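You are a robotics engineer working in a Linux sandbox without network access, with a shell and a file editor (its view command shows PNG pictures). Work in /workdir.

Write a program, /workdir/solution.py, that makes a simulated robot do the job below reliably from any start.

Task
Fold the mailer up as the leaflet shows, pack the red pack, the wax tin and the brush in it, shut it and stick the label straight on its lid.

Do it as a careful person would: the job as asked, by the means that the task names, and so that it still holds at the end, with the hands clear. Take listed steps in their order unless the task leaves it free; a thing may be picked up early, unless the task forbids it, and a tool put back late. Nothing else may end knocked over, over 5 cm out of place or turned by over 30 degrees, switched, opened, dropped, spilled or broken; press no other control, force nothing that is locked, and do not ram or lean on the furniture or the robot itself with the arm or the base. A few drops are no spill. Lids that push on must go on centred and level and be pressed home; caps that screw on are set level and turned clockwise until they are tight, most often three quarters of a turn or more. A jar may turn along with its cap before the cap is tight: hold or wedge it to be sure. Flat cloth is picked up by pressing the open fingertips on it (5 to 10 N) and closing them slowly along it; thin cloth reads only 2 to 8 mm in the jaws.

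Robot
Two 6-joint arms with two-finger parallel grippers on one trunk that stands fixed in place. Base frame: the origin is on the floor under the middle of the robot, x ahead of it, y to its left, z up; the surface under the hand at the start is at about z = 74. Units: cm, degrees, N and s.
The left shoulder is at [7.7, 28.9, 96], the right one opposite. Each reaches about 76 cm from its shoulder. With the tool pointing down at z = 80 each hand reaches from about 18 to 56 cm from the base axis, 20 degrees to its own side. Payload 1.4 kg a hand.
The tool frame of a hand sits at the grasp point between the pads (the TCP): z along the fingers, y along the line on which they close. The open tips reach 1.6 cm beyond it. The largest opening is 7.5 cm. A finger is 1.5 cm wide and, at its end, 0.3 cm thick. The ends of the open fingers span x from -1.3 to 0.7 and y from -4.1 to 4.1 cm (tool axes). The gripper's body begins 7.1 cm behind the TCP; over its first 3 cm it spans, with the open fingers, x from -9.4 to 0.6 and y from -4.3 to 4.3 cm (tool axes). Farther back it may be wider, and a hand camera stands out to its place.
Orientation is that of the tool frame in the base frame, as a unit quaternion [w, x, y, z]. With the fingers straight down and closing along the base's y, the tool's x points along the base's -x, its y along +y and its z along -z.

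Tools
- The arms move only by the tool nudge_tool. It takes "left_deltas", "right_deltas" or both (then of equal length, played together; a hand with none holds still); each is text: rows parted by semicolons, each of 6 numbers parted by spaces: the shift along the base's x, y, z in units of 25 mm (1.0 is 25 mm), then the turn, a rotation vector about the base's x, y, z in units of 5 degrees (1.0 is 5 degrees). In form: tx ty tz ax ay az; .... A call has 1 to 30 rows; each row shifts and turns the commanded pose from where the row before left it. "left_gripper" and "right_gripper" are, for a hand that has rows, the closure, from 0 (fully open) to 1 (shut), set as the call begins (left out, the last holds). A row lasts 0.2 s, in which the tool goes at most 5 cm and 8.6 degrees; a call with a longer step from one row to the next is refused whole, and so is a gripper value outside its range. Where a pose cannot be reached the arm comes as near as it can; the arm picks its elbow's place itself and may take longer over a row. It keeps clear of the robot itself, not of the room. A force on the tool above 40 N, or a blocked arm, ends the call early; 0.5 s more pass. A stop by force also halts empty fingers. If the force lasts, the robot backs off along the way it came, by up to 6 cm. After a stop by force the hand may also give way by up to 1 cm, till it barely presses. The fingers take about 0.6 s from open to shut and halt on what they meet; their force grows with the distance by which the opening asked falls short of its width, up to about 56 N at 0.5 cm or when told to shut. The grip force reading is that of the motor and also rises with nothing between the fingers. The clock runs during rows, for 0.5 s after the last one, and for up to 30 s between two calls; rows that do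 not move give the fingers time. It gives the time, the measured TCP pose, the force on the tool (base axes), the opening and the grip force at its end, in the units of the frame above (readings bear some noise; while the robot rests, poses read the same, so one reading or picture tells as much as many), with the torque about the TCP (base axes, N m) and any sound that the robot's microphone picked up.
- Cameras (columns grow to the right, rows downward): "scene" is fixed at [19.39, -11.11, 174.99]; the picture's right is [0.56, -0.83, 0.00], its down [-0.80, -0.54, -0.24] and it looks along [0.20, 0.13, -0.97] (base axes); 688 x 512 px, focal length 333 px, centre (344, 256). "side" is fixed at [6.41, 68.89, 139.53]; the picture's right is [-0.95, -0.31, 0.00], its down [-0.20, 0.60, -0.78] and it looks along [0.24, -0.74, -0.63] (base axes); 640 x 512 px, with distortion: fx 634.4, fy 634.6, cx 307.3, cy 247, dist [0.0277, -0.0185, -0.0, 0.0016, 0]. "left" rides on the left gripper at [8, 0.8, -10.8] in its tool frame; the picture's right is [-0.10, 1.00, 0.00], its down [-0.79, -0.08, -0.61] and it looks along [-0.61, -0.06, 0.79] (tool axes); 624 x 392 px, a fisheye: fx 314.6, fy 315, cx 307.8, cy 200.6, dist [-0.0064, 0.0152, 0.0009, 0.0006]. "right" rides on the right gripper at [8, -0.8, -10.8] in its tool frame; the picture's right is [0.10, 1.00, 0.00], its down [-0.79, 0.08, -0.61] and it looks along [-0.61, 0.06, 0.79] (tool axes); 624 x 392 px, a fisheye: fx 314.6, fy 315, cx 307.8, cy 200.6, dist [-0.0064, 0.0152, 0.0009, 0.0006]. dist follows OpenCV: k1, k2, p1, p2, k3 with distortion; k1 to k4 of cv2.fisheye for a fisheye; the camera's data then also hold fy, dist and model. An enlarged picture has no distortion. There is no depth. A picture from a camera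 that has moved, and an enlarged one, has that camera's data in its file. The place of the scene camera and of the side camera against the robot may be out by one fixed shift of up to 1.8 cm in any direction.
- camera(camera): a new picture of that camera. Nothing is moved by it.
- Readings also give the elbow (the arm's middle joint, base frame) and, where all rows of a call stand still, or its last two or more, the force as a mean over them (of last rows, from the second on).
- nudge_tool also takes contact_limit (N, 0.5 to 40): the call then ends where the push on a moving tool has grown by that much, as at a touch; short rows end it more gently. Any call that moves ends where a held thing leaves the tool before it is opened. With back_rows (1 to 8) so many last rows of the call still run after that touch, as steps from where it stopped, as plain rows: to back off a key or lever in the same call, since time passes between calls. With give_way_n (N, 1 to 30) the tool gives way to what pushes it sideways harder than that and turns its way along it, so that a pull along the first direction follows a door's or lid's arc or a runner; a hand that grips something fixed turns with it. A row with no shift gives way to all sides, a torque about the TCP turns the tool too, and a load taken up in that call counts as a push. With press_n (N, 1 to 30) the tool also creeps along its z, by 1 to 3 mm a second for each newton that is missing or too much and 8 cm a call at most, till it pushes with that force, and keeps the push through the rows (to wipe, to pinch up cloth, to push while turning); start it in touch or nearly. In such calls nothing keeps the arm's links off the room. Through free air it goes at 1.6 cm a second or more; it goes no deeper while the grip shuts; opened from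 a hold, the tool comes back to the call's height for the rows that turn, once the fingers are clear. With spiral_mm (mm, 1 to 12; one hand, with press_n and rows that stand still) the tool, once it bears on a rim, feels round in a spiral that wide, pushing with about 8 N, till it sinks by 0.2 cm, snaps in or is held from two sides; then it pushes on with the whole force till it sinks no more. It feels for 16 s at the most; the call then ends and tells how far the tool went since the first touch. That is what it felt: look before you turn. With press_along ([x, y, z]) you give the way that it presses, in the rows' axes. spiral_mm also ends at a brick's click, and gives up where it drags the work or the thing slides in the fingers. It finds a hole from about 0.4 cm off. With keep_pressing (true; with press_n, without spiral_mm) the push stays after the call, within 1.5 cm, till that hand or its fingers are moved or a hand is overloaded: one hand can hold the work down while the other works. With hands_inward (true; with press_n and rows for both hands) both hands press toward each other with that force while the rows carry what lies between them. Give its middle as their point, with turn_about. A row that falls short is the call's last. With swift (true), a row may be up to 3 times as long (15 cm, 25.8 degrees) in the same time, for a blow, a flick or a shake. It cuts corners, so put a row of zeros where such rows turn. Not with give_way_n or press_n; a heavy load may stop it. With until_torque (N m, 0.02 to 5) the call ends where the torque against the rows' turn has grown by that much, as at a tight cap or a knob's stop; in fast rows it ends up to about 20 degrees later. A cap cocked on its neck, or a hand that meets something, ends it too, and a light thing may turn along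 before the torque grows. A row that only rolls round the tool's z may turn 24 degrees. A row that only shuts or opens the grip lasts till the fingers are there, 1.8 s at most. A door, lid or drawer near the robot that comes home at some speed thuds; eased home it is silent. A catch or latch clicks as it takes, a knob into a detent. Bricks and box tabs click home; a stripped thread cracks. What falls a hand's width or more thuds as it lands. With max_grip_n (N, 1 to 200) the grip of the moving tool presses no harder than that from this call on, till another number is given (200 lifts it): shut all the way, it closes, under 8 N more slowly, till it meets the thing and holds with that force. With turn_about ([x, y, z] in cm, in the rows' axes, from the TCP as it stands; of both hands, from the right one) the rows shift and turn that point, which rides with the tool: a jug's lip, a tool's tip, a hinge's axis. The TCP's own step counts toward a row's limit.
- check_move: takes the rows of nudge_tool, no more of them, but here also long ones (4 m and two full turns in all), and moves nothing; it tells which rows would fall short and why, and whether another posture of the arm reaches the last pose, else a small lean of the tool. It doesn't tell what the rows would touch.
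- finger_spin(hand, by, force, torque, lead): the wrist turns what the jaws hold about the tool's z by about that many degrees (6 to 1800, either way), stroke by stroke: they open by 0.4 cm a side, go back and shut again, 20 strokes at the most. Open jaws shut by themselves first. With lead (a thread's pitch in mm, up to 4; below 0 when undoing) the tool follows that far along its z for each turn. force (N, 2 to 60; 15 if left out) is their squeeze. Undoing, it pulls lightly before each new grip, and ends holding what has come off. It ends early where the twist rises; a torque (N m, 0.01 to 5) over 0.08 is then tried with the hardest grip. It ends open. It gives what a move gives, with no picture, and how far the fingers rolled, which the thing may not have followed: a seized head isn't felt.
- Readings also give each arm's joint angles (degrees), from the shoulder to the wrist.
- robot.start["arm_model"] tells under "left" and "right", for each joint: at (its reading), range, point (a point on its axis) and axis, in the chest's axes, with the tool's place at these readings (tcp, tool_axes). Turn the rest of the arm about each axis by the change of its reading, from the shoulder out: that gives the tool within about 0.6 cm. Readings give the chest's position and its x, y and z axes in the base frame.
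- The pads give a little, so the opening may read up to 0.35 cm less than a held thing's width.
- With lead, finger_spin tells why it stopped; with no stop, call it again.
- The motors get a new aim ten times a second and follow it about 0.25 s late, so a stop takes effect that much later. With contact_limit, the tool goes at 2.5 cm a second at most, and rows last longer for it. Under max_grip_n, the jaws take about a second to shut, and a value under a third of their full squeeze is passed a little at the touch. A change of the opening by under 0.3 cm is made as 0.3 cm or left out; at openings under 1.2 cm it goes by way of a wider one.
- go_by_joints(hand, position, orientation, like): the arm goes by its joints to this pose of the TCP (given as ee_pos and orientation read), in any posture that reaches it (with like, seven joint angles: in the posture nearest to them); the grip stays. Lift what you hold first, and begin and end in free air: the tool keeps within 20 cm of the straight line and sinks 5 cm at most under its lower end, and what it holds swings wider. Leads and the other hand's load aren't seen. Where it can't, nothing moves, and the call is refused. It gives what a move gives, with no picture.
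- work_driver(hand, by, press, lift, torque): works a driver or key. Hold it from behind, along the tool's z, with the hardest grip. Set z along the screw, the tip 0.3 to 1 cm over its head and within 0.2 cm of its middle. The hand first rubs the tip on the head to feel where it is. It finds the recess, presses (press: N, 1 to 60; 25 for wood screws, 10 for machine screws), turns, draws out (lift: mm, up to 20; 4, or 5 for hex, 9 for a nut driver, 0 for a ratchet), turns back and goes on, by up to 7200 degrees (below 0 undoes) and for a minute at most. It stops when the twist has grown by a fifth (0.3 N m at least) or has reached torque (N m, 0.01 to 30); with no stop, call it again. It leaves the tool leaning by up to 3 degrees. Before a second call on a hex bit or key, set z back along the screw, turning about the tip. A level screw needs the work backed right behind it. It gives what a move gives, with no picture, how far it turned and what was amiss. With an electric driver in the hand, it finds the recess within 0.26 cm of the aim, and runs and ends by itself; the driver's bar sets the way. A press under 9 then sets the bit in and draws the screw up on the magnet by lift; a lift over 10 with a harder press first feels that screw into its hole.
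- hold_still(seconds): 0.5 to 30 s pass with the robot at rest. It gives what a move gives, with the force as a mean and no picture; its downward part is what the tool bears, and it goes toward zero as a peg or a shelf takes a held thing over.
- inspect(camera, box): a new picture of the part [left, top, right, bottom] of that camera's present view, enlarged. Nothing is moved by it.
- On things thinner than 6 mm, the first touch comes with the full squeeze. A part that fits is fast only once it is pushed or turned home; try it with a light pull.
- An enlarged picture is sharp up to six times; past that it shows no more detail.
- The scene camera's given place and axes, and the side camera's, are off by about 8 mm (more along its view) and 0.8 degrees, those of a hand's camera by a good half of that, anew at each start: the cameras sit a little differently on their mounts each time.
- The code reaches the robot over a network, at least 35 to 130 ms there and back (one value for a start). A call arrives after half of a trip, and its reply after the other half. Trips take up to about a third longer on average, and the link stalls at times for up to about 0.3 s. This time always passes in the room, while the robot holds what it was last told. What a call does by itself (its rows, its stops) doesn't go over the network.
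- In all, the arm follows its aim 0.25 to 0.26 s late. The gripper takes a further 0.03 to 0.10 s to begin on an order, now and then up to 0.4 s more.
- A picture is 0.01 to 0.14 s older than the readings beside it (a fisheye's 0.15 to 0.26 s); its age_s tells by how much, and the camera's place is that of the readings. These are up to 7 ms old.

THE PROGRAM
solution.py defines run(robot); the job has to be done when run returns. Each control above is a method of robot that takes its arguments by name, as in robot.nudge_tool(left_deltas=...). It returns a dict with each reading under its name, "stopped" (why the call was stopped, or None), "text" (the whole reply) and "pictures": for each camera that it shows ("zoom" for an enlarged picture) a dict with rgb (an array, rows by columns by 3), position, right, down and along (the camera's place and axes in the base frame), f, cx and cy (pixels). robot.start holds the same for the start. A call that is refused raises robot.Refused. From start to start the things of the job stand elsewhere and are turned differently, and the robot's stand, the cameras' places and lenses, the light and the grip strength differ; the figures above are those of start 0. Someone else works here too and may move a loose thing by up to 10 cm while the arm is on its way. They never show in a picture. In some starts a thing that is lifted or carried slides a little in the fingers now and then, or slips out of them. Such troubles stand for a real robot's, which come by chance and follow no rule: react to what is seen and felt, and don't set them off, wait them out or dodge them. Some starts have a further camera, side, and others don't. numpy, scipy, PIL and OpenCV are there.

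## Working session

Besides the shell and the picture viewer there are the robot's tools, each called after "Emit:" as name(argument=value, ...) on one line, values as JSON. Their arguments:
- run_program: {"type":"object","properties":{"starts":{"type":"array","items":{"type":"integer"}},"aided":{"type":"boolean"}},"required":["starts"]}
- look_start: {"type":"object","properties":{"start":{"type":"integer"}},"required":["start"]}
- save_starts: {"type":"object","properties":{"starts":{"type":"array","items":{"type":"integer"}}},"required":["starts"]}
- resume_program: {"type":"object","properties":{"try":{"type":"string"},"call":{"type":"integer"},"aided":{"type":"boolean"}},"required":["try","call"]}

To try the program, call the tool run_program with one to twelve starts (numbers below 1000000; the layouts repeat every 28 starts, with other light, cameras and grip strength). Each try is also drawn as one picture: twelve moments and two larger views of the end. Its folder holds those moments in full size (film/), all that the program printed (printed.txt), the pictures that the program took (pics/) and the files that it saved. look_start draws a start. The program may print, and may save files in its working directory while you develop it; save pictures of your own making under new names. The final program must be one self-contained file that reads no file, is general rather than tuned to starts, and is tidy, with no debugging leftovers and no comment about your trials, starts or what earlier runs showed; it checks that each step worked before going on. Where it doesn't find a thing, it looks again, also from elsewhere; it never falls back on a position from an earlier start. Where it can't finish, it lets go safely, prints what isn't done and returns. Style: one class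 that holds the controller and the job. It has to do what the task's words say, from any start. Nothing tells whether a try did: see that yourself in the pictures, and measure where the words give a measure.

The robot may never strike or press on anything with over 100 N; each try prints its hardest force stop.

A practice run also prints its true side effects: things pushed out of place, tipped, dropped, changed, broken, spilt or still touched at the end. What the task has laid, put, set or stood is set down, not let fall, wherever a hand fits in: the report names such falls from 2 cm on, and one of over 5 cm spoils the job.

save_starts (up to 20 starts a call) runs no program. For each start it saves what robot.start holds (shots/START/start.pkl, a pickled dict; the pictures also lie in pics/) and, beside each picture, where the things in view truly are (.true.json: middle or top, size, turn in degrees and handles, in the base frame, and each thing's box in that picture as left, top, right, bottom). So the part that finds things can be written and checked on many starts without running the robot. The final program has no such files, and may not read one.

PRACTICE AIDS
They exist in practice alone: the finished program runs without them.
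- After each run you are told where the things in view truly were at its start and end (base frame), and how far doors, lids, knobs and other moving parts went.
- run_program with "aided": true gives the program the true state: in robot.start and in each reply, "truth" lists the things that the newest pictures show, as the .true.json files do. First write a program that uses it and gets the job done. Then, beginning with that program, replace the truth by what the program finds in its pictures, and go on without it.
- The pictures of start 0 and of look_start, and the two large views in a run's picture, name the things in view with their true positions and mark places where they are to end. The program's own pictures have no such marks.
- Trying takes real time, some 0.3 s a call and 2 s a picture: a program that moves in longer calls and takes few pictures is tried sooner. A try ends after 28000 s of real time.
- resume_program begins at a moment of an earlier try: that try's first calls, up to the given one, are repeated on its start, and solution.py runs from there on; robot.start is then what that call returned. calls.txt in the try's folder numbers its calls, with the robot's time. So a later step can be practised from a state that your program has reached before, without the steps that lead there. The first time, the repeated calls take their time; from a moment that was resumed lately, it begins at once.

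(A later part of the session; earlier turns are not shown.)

View /workdir/tmp/a.png

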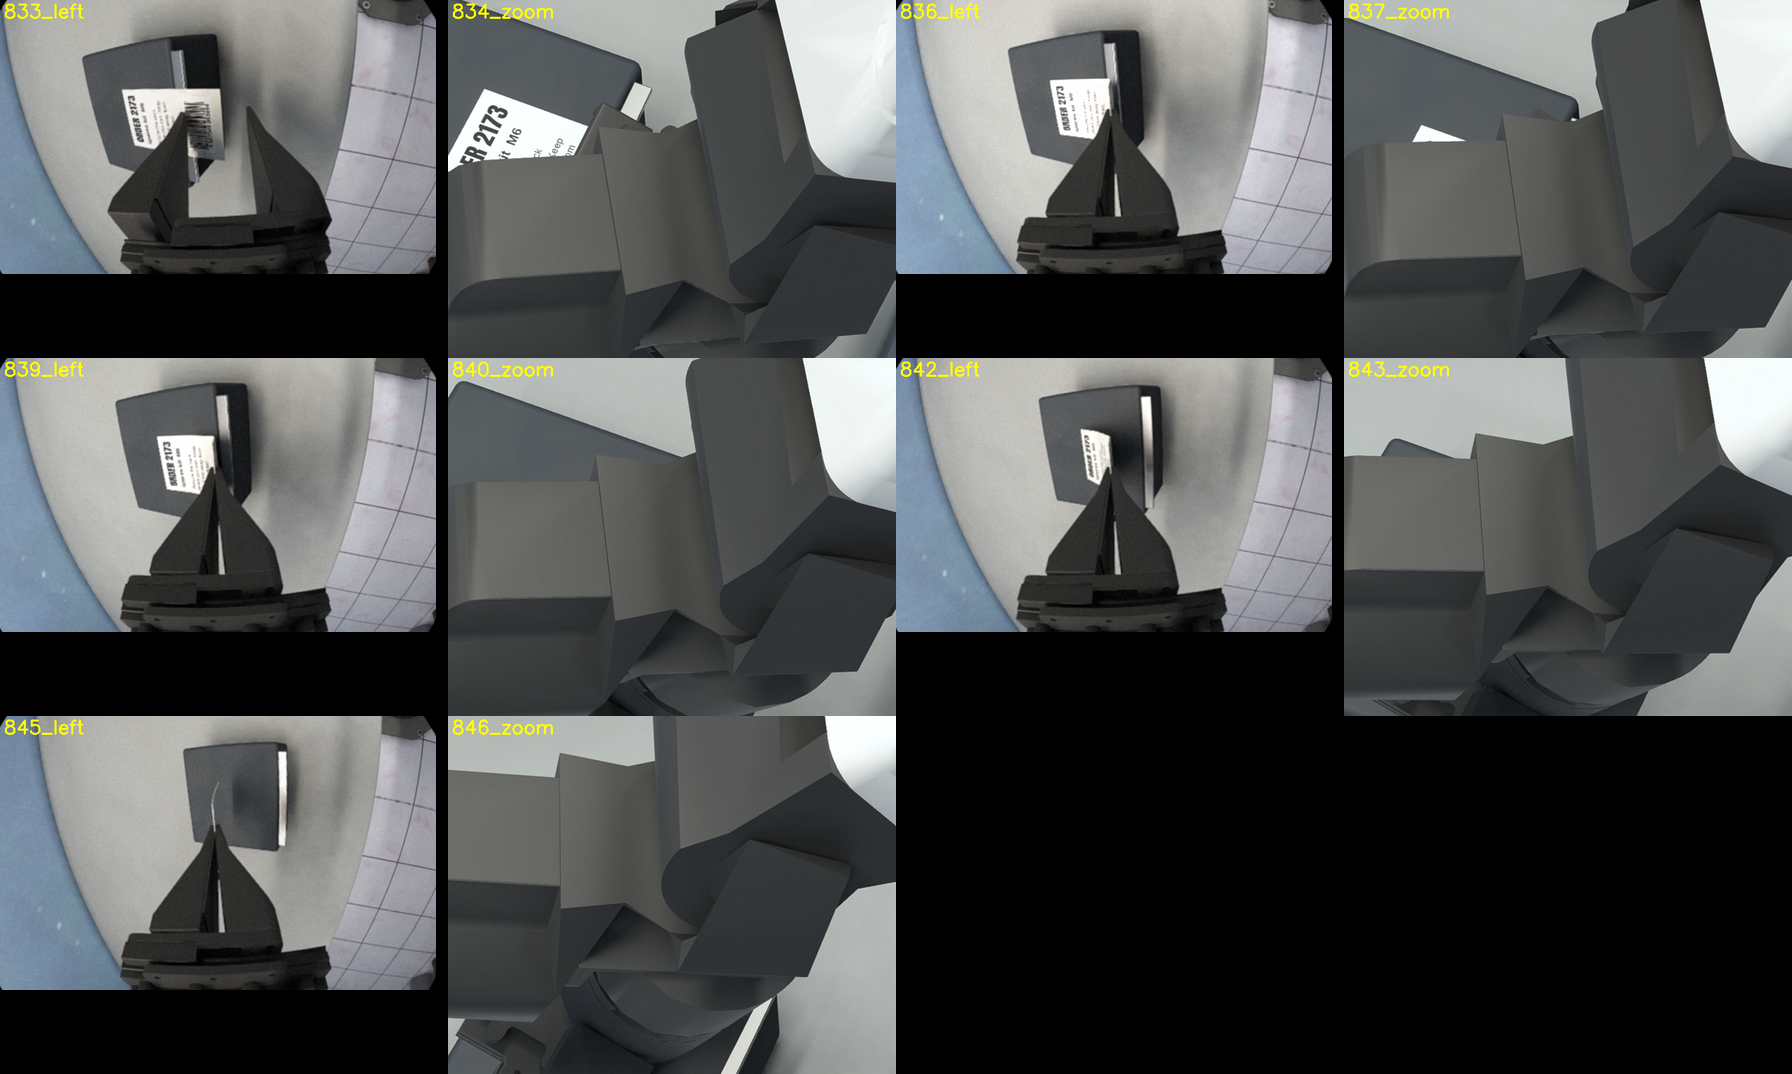

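```bash
cd /workdir; ls; ls dev; wc -l dev/*.py; ls runs | tail -5; cat dev/mk.sh
```

```text
dev
pics
runs
shots
solution.py
start0
tmp
a1.py
a2.py
a3.py
a4.py
calib.pkl
core0.py
ctl.py
dbg.py
dry.py
e1.py
e2.py
f.py
fits.pkl
g1.py
g2.py
geo.py
j1.py
k1.py
lay.py
mk.sh
model.py
off.py
ortho.py
p.sh
prim.py
st.py
u.py
v.py
vis0.py
   32 dev/a1.py
   19 dev/a2.py
   31 dev/a3.py
   21 dev/a4.py
   97 dev/core0.py
  198 dev/ctl.py
   64 dev/dbg.py
   27 dev/dry.py
   12 dev/e1.py
   32 dev/e2.py
    6 dev/f.py
    7 dev/g1.py
   15 dev/g2.py
  155 dev/geo.py
   21 dev/j1.py
   16 dev/k1.py
    7 dev/lay.py
  115 dev/model.py
   10 dev/off.py
   15 dev/ortho.py
  201 dev/prim.py
   11 dev/st.py
   23 dev/u.py
   14 dev/v.py
   56 dev/vis0.py
 1205 total
079_start11
080_start11
081_start11
082_start11
083_start11
#!/bin/bash
cd /workdir/dev; cat geo.py model.py ctl.py dbg.py prim.py $1 > ../solution.py
```

```bash
cd /workdir; cat dev/geo.py dev/model.py dev/ctl.py
```

```text
import re
import numpy as np
import cv2
from functools import lru_cache
from types import SimpleNamespace
from scipy import ndimage
from scipy.spatial import ConvexHull
from scipy.sparse.csgraph import dijkstra
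from scipy.spatial.distance import cdist
from scipy.spatial.transform import Rotation

HANDS = ("left", "right")
TABLE = 74.0
JOINTS = [0, 1, 3, 4, 5, 6]
# Degrees by which a joint trails its command, its play, and its servo gain in N m per degree.
FRICTION = np.array([0.3, 1.18, 0.85, 0.78, 0.68, 0.6])
DROOP = np.array([0.0, -0.25, -0.1, -0.1, -0.05, 0.0])
PLAY = np.array([0.22, 0.06, 0.02, 0.05, 0.05, 0.06])
GAIN = np.radians([80.0, 80.0, 80.0, 10.0, 10.0, 10.0])
# Error terms of an arm: joint zeros, camera mount (shift, turn), stand (shift, turn), sag of joints 2 to 5.
ERROR_MEAN = np.r_[0, 0.4, 0.2, np.zeros(9), 0.3, 0, 0.1, 0, -0.75, 0, 0.06, 0.03, 0.55, 1.15]
ERROR_SPREAD = np.r_[0.5, 0.8, 0.8, 2.5, 2.0, 3.0, [0.35] * 3, [0.3] * 3, 0.9, 0.3, 0.25, 0.15, 0.25, 0.05, 0.03, 0.04, 0.1, 0.2]


def vec(*values):
    return np.array(values, float)


def unit(v):
    v = np.asarray(v, float)
    return v / np.maximum(np.linalg.norm(v, axis=-1, keepdims=True), 1e-12)


def turn(degrees):
    """Rotation matrix of a rotation vector in degrees."""
    return cv2.Rodrigues(np.radians(np.asarray(degrees, float)))[0]


def turn_of(matrix):
    return np.degrees(Rotation.from_matrix(matrix[:3, :3]).as_rotvec())


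def pose(position=(0, 0, 0), rotation=None):
    result = np.eye(4)
    result[:3, 3] = position
    if rotation is not None:
        result[:3, :3] = rotation
    return result


def about(point, degrees):
    """The motion that turns about an axis through a point."""
    rotation = turn(degrees)
    return pose(np.asarray(point, float) - rotation @ point, rotation)


def inverse(frame):
    return pose(-frame[:3, :3].T @ frame[:3, 3], frame[:3, :3].T)


def carry(frame, points):
    return np.asarray(points, float) @ frame[:3, :3].T + frame[:3, 3]


def difference(a, b):
    """Shift and turn that lead from pose b to pose a."""
    return np.r_[a[:3, 3] - b[:3, 3], turn_of(a[:3, :3] @ b[:3, :3].T)]


def shifted(frame, step):
    return pose(frame[:3, 3] + step[:3], turn(step[3:]) @ frame[:3, :3])


def chain(arm, angles):
    """Tool pose, joint places and joint axes at the given joint angles."""
    frame = np.eye(4)
    places, axes = [], []
    for point, axis, angle in zip(arm.points, arm.axes, angles - arm.zero):
        places.append(carry(frame, point))
        axes.append(frame[:3, :3] @ axis)
        frame = frame @ about(point, axis * angle)
    return frame @ arm.tool, np.array(places), np.array(axes)


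def weight_torques(arm, angles):
    tool, places, axes = chain(arm, angles)
    centres = np.array([places[1:3].mean(0), places[2:4].mean(0), places[3], places[4], carry(tool, [-4.4, 0, -12])])
    weights = vec(1.4, 1.0, 0.45, 0.4, 0.8) * 0.0981 * (vec(1, 2, 2, 3, 5) >= np.arange(6)[:, None])
    levers = weights @ centres - weights.sum(1)[:, None] * places
    return levers[:, 0] * axes[:, 1] - levers[:, 1] * axes[:, 0]


def true_pose(arm, angles, way, errors=None, load=None):
    """Where the tool really is at these motor readings, reached in the directions `way`."""
    errors = arm.errors if errors is None else errors
    load = weight_torques(arm, angles) if load is None else load
    sag = np.r_[0, errors[18:22], 0] * (load - vec(0, 11, 5.7, 0.6, 0, 0))
    stand = pose(errors[12:15]) @ about(vec(35, 0, 80), errors[15:18])
    return stand @ chain(arm, angles + errors[:6] + sag - PLAY * way)[0]


def solve(arm, goal, angles):
    """Motor angles near the given ones that bring the real tool to the goal, and what is left of the way."""
    angles = np.array(angles, float)
    scale = vec(1, 1, 1, 0.25, 0.25, 0.25)
    for _ in range(40):
        miss = difference(goal, true_pose(arm, angles, 0.0)) * scale
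        if np.linalg.norm(miss) < 0.02:
            break
        tool, places, axes = chain(arm, angles + arm.errors[:6])
        slope = np.c_[np.radians(np.cross(axes, tool[:3, 3] - places)), axes].T * scale[:, None]
        step = np.linalg.solve(slope.T @ slope + 1e-4 * np.eye(6), slope.T @ miss)
        angles = np.clip(angles + step * min(1.0, 20 / np.abs(step).max()), arm.limits[:, 0], arm.limits[:, 1])
    return angles, np.linalg.norm(miss)


def make_arm(start, name):
    model = start["arm_model"][name]
    chest = vec(0, 0, round(start["chest position"][2]))
    zero = np.array(model["at"])[JOINTS]
    return SimpleNamespace(
        name=name, side=1 if name == "left" else -1, zero=zero,
        limits=np.array(model["range"])[JOINTS] + vec(4, -4),
        points=np.array(model["point"])[JOINTS] + chest, axes=unit(np.array(model["axis"])[JOINTS]),
        tool=pose(model["tcp"] + chest, Rotation.from_matrix(np.array(model["tool_axes"]).T).as_matrix()),
        errors=ERROR_MEAN.copy(), angles=zero.copy(), aim=zero.copy(), way=np.zeros(6), bias=np.zeros(6))


def read_pose(reply, name):
    w, x, y, z = reply[name + "_orientation"]
    return pose(reply[name + "_ee_pos"], Rotation.from_quat([x, y, z, w]).as_matrix())


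def camera_pose(picture):
    axes = np.array([picture["right"], picture["down"], picture["along"]]).T
    return pose(picture["position"], Rotation.from_matrix(axes).as_matrix())


def project(picture, camera, points):
    """Pixels of points for a camera at the given pose."""
    x, y, z = np.moveaxis(carry(inverse(camera), points), -1, 0)
    k = picture.get("dist")
    if picture.get("model") == "fisheye":
        radius = np.hypot(x, y) + 1e-9
        angle = np.arctan2(radius, z)
        bent = angle * np.polyval([k[3], k[2], k[1], k[0], 1], angle ** 2) / radius
        x, y = x * bent, y * bent
    else:
        x, y = x / np.maximum(z, 1e-3), y / np.maximum(z, 1e-3)
        if k is not None:
            r2 = np.minimum(x * x + y * y, 1.5)
            gain = np.polyval([k[4], k[1], k[0], 1], r2)
            x, y = (x * gain + 2 * k[2] * x * y + k[3] * (r2 + 2 * x * x),
                    y * gain + 2 * k[3] * x * y + k[2] * (r2 + 2 * y * y))
    return np.stack([picture["f"] * x + picture["cx"], picture.get("fy", picture["f"]) * y + picture["cy"]], -1)


UP = vec(0, 0, 1)
CARD = 0.3


def mailer_panels():
    """The blank in its own frame (x toward the lid, y to the left): parent, hinge and outline of each panel."""
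    panels = {}

    def add(name, parent, out, distance, outline):
        out = vec(*out, 0)
        panels[name] = SimpleNamespace(parent=parent, out=out, axis=np.cross(out, UP), point=out * distance + UP * CARD / 2,
                                       outline=np.array(outline, float))

    def whole(half):
        return half + [(x, -y) for x, y in half[::-1]]

    add("base", None, (1, 0), 0, whole([(-5.65, 9.82), (5.65, 9.82)]))
    add("front wall", "base", (-1, 0), 5.65, whole([(-10.9, 0.3), (-11.3, 0.9), (-11.9, 1.15), (-11.9, 9.5), (-5.65, 9.5)]))
    add("back wall", "base", (1, 0), 5.65, whole([(5.65, 9.5), (11.95, 9.5)]))
    add("lid", "back wall", (1, 0), 11.95, whole([(11.95, 8.7), (22.6, 8.7)]))
    add("tuck flap", "lid", (1, 0), 22.6, whole([(22.6, 8.15), (26, 8.15), (27.1, 7.85), (27.95, 7.05), (28.3, 5.9)]))
    for hand, side in zip(HANDS, (1, -1)):
        ear = np.array([(5.95, 9.5), (5.95, 14.2), (6.3, 14.65), (10.2, 14.65), (11.5, 12.3), (11.75, 9.5)])
        for name, parent, distance, outline in (
                ("front ear", "front wall", 9.5, ear * (-1, 1)), ("back ear", "back wall", 9.5, ear),
                ("outer wall", "base", 9.82, [(-5.75, 9.82), (-5.75, 16.13), (5.75, 16.13), (5.75, 9.82)]),
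                ("wall top", hand + " outer wall", 16.13, [(-5.35, 16.13), (-5.32, 16.8), (5.32, 16.8), (5.35, 16.13)]),
                ("inner wall", hand + " wall top", 16.8, [(-5.32, 16.8), (-5.05, 22.8), (5.05, 22.8), (5.32, 16.8)]),
                ("lid wing", "lid", 8.7, [(12.2, 8.7), (12.5, 10.3), (13.4, 11.7), (14.7, 12.9), (16.6, 14), (20.2, 14), (21.9, 8.7)])):
            add(hand + " " + name, parent, (0, side), distance, np.multiply(outline, (1, side)))
    return panels


PANELS = mailer_panels()


def panel_frame(name, folds):
    """The motion that takes a panel from the flat blank to where the folds put it."""
    panel = PANELS[name]
    if panel.parent is None:
        return np.eye(4)
    return panel_frame(panel.parent, folds) @ about(panel.point, panel.axis * folds.get(name, 0.0))


def block(xs, ys, zs):
    return np.array(np.meshgrid(xs, ys, zs), float).reshape(3, -1).T


@lru_cache(None)
def panel_points(name, step=0.7):
    """Points all over a panel of the flat blank."""
    outline = PANELS[name].outline
    rim = [np.linspace(a, b, int(np.linalg.norm(b - a) / step) + 2) for a, b in zip(outline, np.roll(outline, 1, 0))]
    grid = block(*(np.arange(low, high, 1.5 * step) for low, high in zip(outline.min(0), outline.max(0))), 0)[:, :2]
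    inner = [p for p in grid if cv2.pointPolygonTest(outline.astype(np.float32), tuple(p), False) > 0]
    return np.insert(np.vstack(rim + inner), 2, CARD / 2, 1)


@lru_cache(None)
def hand_parts(side, width):
    """Convex pieces of a hand in its tool frame; the first two are the fingertips."""
    cuts = ((1.55, -1.0, 0.3), (0, -1.8, 0.6), (-3, -5.2, 1.6), (-5.5, -9.5, 2.4))
    parts = [np.vstack([block((heel, 0.5), (k * width / 2, k * (width / 2 + thick)), z) for z, heel, thick in pair])
             for pair in zip(cuts, cuts[1:]) for k in (1, -1)]
    parts += [block((-9.4, 0.6), (-4.3, 4.3), (-10.5, -5.5)), block((-7, -2), (-5.25 - width / 2, 0), (-7.5, -5)),
              block((-7.2, -1.6), (-2.8, 2.8), (-21, -10.5)), block((-2, 9), (-1.5, 1.5), (-13.5, -11.5)),
              block((7.5, 10.5), (0.8 * side - 1.5, 0.8 * side + 1.5), (-13.5, -10.5))]
    return [ConvexHull(part) for part in parts]


def hand_gaps(side, tool, width, points, first=0):
    """About how far each of the points is from the hand; below zero where it lies inside."""
    local = carry(inverse(tool), points)
    return np.min([(part.equations[:, :3] @ local.T + part.equations[:, 3:]).max(0) for part in hand_parts(side, round(width, 1))[first:]], 0)


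def clearance(side, tool, width, points, first=0):
    return hand_gaps(side, tool, width, points, first).min()


def hand_corners(side, tool, width, first=0):
    return carry(tool, np.vstack([part.points for part in hand_parts(side, round(width, 1))[first:]]))


def balls(points, radius=0.0):
    return np.c_[points, np.full(len(points), radius)]


def arm_balls(arm, angles):
    """Balls that cover the links from the shoulder to the wrist."""
    tool, places, axes = chain(arm, angles)
    wrist = carry(tool, (-4.4, 0, -16.6))
    return balls(np.vstack([np.linspace(places[1], places[2], 6), np.linspace(places[2], places[3], 8),
                            (places[3] + wrist) / 2, wrist - 5.5 * axes[4]]), 4.3)


def hand_balls(tool):
    """Balls that cover a hand."""
    return np.vstack([balls(carry(tool, block((-7, -2), (-4, 0, 3), -7.5)), 3.5), balls(carry(tool, block(-2, (-2, 2), -2)), 3.2),
                      balls(carry(tool, block((-4.4, 0, 3, 6, 9), 0, -12)), 2.8)])


def room(arm, angles, width, obstacles, first=0):
    """How far an arm at these angles is from the nearest of the obstacles, given as balls."""
    tool = true_pose(arm, angles, 0.0)
    links = arm_balls(arm, angles)[6:]
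    gap = (cdist(links[:, :3], obstacles[:, :3]) - links[:, 3:] - obstacles[:, 3]).min()
    near = obstacles[np.linalg.norm(obstacles[:, :3] - carry(tool, (-1, 0, -9)), axis=1) - obstacles[:, 3] < 18]
    if len(near):
        gap = min(gap, (hand_gaps(arm.side, tool, width, near[:, :3], first) - near[:, 3]).min())
    return min(gap, hand_corners(arm.side, tool, width, first)[:, 2].min() - TABLE, 4.0)




class Trouble(Exception):
    """A step did not work out."""


class Base:
    def __init__(self, robot):
        self.robot = robot
        self.reply = robot.start
        self.arms = {name: make_arm(robot.start, name) for name in HANDS}
        self.left, self.right = self.arms.values()
        for arm in self.arms.values():
            arm.command = read_pose(robot.start, arm.name)
            arm.trim = np.zeros(6)
            arm.push = np.zeros(3)

    def take(self, reply):
        self.reply = reply
        for arm in self.arms.values():
            angles = np.array(reply[arm.name + "_joint angles"])[JOINTS]
            tool, places, axes = chain(arm, angles)
            slope = np.c_[np.radians(np.cross(axes, tool[:3, 3] - places)), axes].T
            miss = difference(read_pose(reply, arm.name), tool)
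            arm.angles = angles + np.clip(np.linalg.lstsq(slope, miss, rcond=1e-3)[0], -0.06, 0.06)
            arm.width = reply[arm.name + "_gripper_width"]
        return reply

    def where(self, arm):
        return true_pose(arm, arm.angles, arm.way)

    def aimed(self, arm):
        return true_pose(arm, arm.aim, 0.0)

    def order(self, arm, aim, push):
        """The pose to command so that the arm comes to rest at `aim` and pushes with `push`."""
        tool, places, axes = chain(arm, aim)
        friction = FRICTION * vec(1, 0.3 + 0.07 * weight_torques(arm, aim)[1], 1, 1, 1, 1)
        lead = DROOP + arm.trim + arm.way * (friction + PLAY)
        angles = aim + lead + np.cross(axes, tool[:3, 3] - places) @ push / 100 / GAIN
        return chain(arm, np.clip(angles, arm.limits[:, 0] - 0.5, arm.limits[:, 1] + 0.5))[0]

    def send(self, orders, rest=2, **options):
        """Play lists of commanded poses, one list for each hand named."""
        arms = [self.arms[name] for name in orders]
        ahead = list(zip(*(poses + poses[-1:] * rest for poses in orders.values())))
        while ahead:
            rows, done, last = [], [], [arm.command for arm in arms]
            for index, poses in enumerate(ahead):
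                steps = np.array([difference(*pair) for pair in zip(poses, last)])
                parts = int(max(1, np.ceil(np.linalg.norm(steps.reshape(-1, 2, 3), axis=2) / vec(4.9, 8.4)).max()))
                if len(rows) + parts > 30:
                    break
                rows, done, last = rows + [steps / parts / np.repeat([2.5, 5], 3)] * parts, done + [index] * parts, poses
            text = {arm.name + "_deltas": ";".join(" ".join("%.5f" % x for x in row[i]) for row in rows) for i, arm in enumerate(arms)}
            reply = self.take(self.robot.nudge_tool(**text, **options))
            short = [key + " " + str(reply[key]) for key in reply if "out of reach" in key]
            for arm, commanded in zip(arms, last):
                arm.command = read_pose(reply, arm.name) if reply["stopped"] or short else commanded
            if "left the tool" in (reply["stopped"] or ""):
                row = re.search(r"row (\d+)", reply["stopped"])
                ahead = ahead[done[int(row[1]) - 1 if row else -1]:]
            elif reply["stopped"] or short:
                for arm in arms:
                    arm.aim, arm.push, arm.trim = arm.angles.copy(), np.zeros(3), np.zeros(6)
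                raise Trouble(reply["stopped"] or short[0])
            else:
                ahead = ahead[done[-1] + 1:]

    def move(self, paths, speed=8.0, push=None, grip=None, within=None, **options):
        """Lead the real tools through lists of poses, all hands in step."""
        paths = {name: [self.aimed(self.arms[name])] + (list(p) if isinstance(p, list) else [p]) for name, p in paths.items()}
        tracks = {name: [] for name in paths}
        stages = max(map(len, paths.values())) - 1
        ramp = max(np.linalg.norm((push or {}).get(name, 0) - self.arms[name].push) for name in paths) / 2.0
        for k in range(stages):
            legs = {name: (p[min(k, len(p) - 1)], p[min(k + 1, len(p) - 1)]) for name, p in paths.items()}
            gaps = {name: difference(b, a) for name, (a, b) in legs.items()}
            count = int(max(1, ramp / stages, *(np.ceil(max(np.linalg.norm(g[:3]) / (0.2 * speed), np.linalg.norm(g[3:]) / min(7.5, 1.2 * speed)))
                                 for g in gaps.values())))
            for name in paths:
                tracks[name] += [shifted(legs[name][0], gaps[name] * (i + 1) / count) for i in range(count)]
        aims = {}
        for name, track in tracks.items():
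            aims[name] = [self.arms[name].aim]
            for goal in track:
                aim, miss = solve(self.arms[name], goal, aims[name][-1])
                if miss > 0.5:
                    raise Trouble("the %s arm cannot reach %s %s" % (name, goal[:3, 3].round(), aim.round()))
                aims[name].append(aim)
        self.play(aims, push, grip, within, **options)

    def play(self, aims, push=None, grip=None, within=None, **options):
        """Lead the arms through lists of joint angles."""
        orders = {}
        for name in aims:
            arm = self.arms[name]
            pushes = np.linspace(arm.push, (push or {}).get(name, np.zeros(3)), len(aims[name]))
            orders[name] = []
            for aim, arm.push in zip(aims[name][1:], pushes[1:]):
                way = np.clip(arm.way + (aim - arm.aim) / 0.1, -1, 1)
                arm.trim *= np.exp(-np.abs(aim - arm.aim) / 8 - np.abs(way - arm.way))
                arm.aim, arm.way = aim, way
                orders[name].append(self.order(arm, aim, arm.push))
        options.update({name + "_gripper": float(np.clip(1 - width / 7.5, 0, 1)) for name, width in (grip or {}).items()})
        self.send(orders, **options)
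        if within:
            self.settle(list(aims), within)

    def settle(self, names, within):
        """In free air, correct the commands till the tools rest where they should."""
        for _ in range(3):
            orders = {}
            for name in names:
                arm = self.arms[name]
                if np.linalg.norm(difference(self.aimed(arm), self.where(arm))[:3]) > within:
                    miss = arm.aim + PLAY * arm.way - arm.angles
                    off = np.abs(miss) > vec(0.15, 0.2, 0.2, 0.35, 0.4, 0.8)
                    same = miss * arm.way > 0
                    arm.trim = np.where(off, np.where(same, arm.trim + 0.8 * miss, -0.1 * np.sign(miss)), arm.trim)
                    arm.way = np.where(off, np.sign(miss), arm.way)
                    orders[name] = [self.order(arm, arm.aim, arm.push)]
            if not orders:
                break
            self.send(orders)
    def guide(self, arm, path, most=8.0, step=1.2, force=None, **options):
        """Lead a hand along a path against a resistance, pushing up to `most` newtons where it falls behind."""
        path, track = [self.aimed(arm)] + list(path), []
        for a, b in zip(path, path[1:]):
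            gap = difference(b, a)
            count = int(max(np.linalg.norm(gap[:3]) / step, np.linalg.norm(gap[3:]) / 8)) + 1
            track += [(shifted(a, gap * (i + 1) / count), unit(gap[:3])) for i in range(count)]
        force = np.linalg.norm(arm.push) if force is None else force
        for index, (goal, heading) in enumerate(track + track[-1:] * 3):
            self.move({arm.name: goal}, speed=4, push={arm.name: force * heading}, **{"rest": 0, **options})
            behind = (goal - self.where(arm))[:3, 3] @ heading
            if index >= len(track) - 1 and (behind < 0.35 or force >= most):
                break
            force = np.clip(force + np.clip(1.8 * behind, -4, 2.5), 0, most)
        return behind

    def postures(self, arm, goal):
        """Joint angles that reach the goal, or None."""
        wrist = carry(goal, (-4.4, 0, -16.6)) - arm.points[0]
        seed = vec(np.degrees(np.arctan2(wrist[1], wrist[0])), 25, 100, 45, 90, 0)
        halfway = shifted(goal, difference(true_pose(arm, seed, 0.0), goal) / 2)
        angles, miss = solve(arm, goal, solve(arm, halfway, seed)[0])
        return angles if miss < 0.1 else None

    def travel(self, arm, goal, width=None, extra=0.0, **options):
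        """Bring a hand to a pose along a way that keeps clear of everything known."""
        end = self.postures(arm, goal)
        if end is None:
            raise Trouble("the %s arm cannot reach %s" % (arm.name, goal[:3, 3].round()))
        obstacles = self.obstacles(arm)
        wide = max(arm.width, width or 0)
        nodes = [arm.aim, end]
        ends = [(self.aimed(arm), room(arm, arm.aim, wide, obstacles)), (goal, room(arm, end, wide, obstacles))]

        def marks(angles):
            return carry(chain(arm, angles)[0], [(0, 0, 0), (10, 0, -12), (-9, 0, -8)])

        def free(a, b):
            count = int(max(np.abs(b - a) @ vec(0.7, 0.5, 0.5, 0.4, 0.3, 0.2) / 2.0, 2))
            for share in np.random.default_rng(0).permutation(np.arange(1, count + 1) / count):
                angles = a + (b - a) * share
                due = min(gap - 0.25 + 0.15 * np.linalg.norm(marks(angles) - marks(node), axis=1).min() for node, (_, gap) in zip(nodes, ends))
                if room(arm, angles, wide, obstacles) < min(2.0 + extra, due):
                    return False
            return True

        known, rng = {}, np.random.default_rng(1)
        for attempt in range(6):
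            for node, (frame, _) in zip(nodes[:2], ends):
                steps = [np.r_[UP * rise - back * frame[:3, 2], 0, 0, 0] for rise, back in ((6, 0), (14, 0), (24, 0), (0, 7), (8, 8))]
                if attempt > 1:
                    steps = rng.normal((-2, 6 * arm.side, 12, 0, -10, 0), (7, 10, 8, 15, 15, 25), (8, 6))
                nodes += [solve(arm, shifted(frame, step), node)[0] for step in steps if attempt]
            flat = np.array([marks(node).ravel() for node in nodes])
            cost = cdist(flat, flat) + 0.1 * cdist(nodes, nodes) + 5
            while True:
                for (i, j), passable in known.items():
                    cost[i, j] = cost[j, i] = cost[i, j] * passable
                before = dijkstra(cost, indices=1, return_predecessors=True)[1]
                if before[0] < 0:
                    break
                route = [0]
                while route[-1] != 1:
                    route.append(before[route[-1]])
                legs = list(zip(route, route[1:]))
                if all(known[leg] if leg in known else known.setdefault(leg, free(nodes[leg[0]], nodes[leg[1]])) for leg in legs):
                    aims = [arm.aim]
                    for i, j in legs:
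                        count = int(max(np.linalg.norm(marks(nodes[i]) - marks(nodes[j]), axis=1).max() / 2.6, np.abs(nodes[i] - nodes[j]).max() / 7)) + 1
                        aims += [*np.linspace(nodes[i], nodes[j], count + 1)[1:], nodes[j]]
                    return self.play({arm.name: aims}, grip=None if width is None else {arm.name: width}, **options)
        raise Trouble("no clear way for the %s arm to %s" % (arm.name, goal[:3, 3].round()))
```

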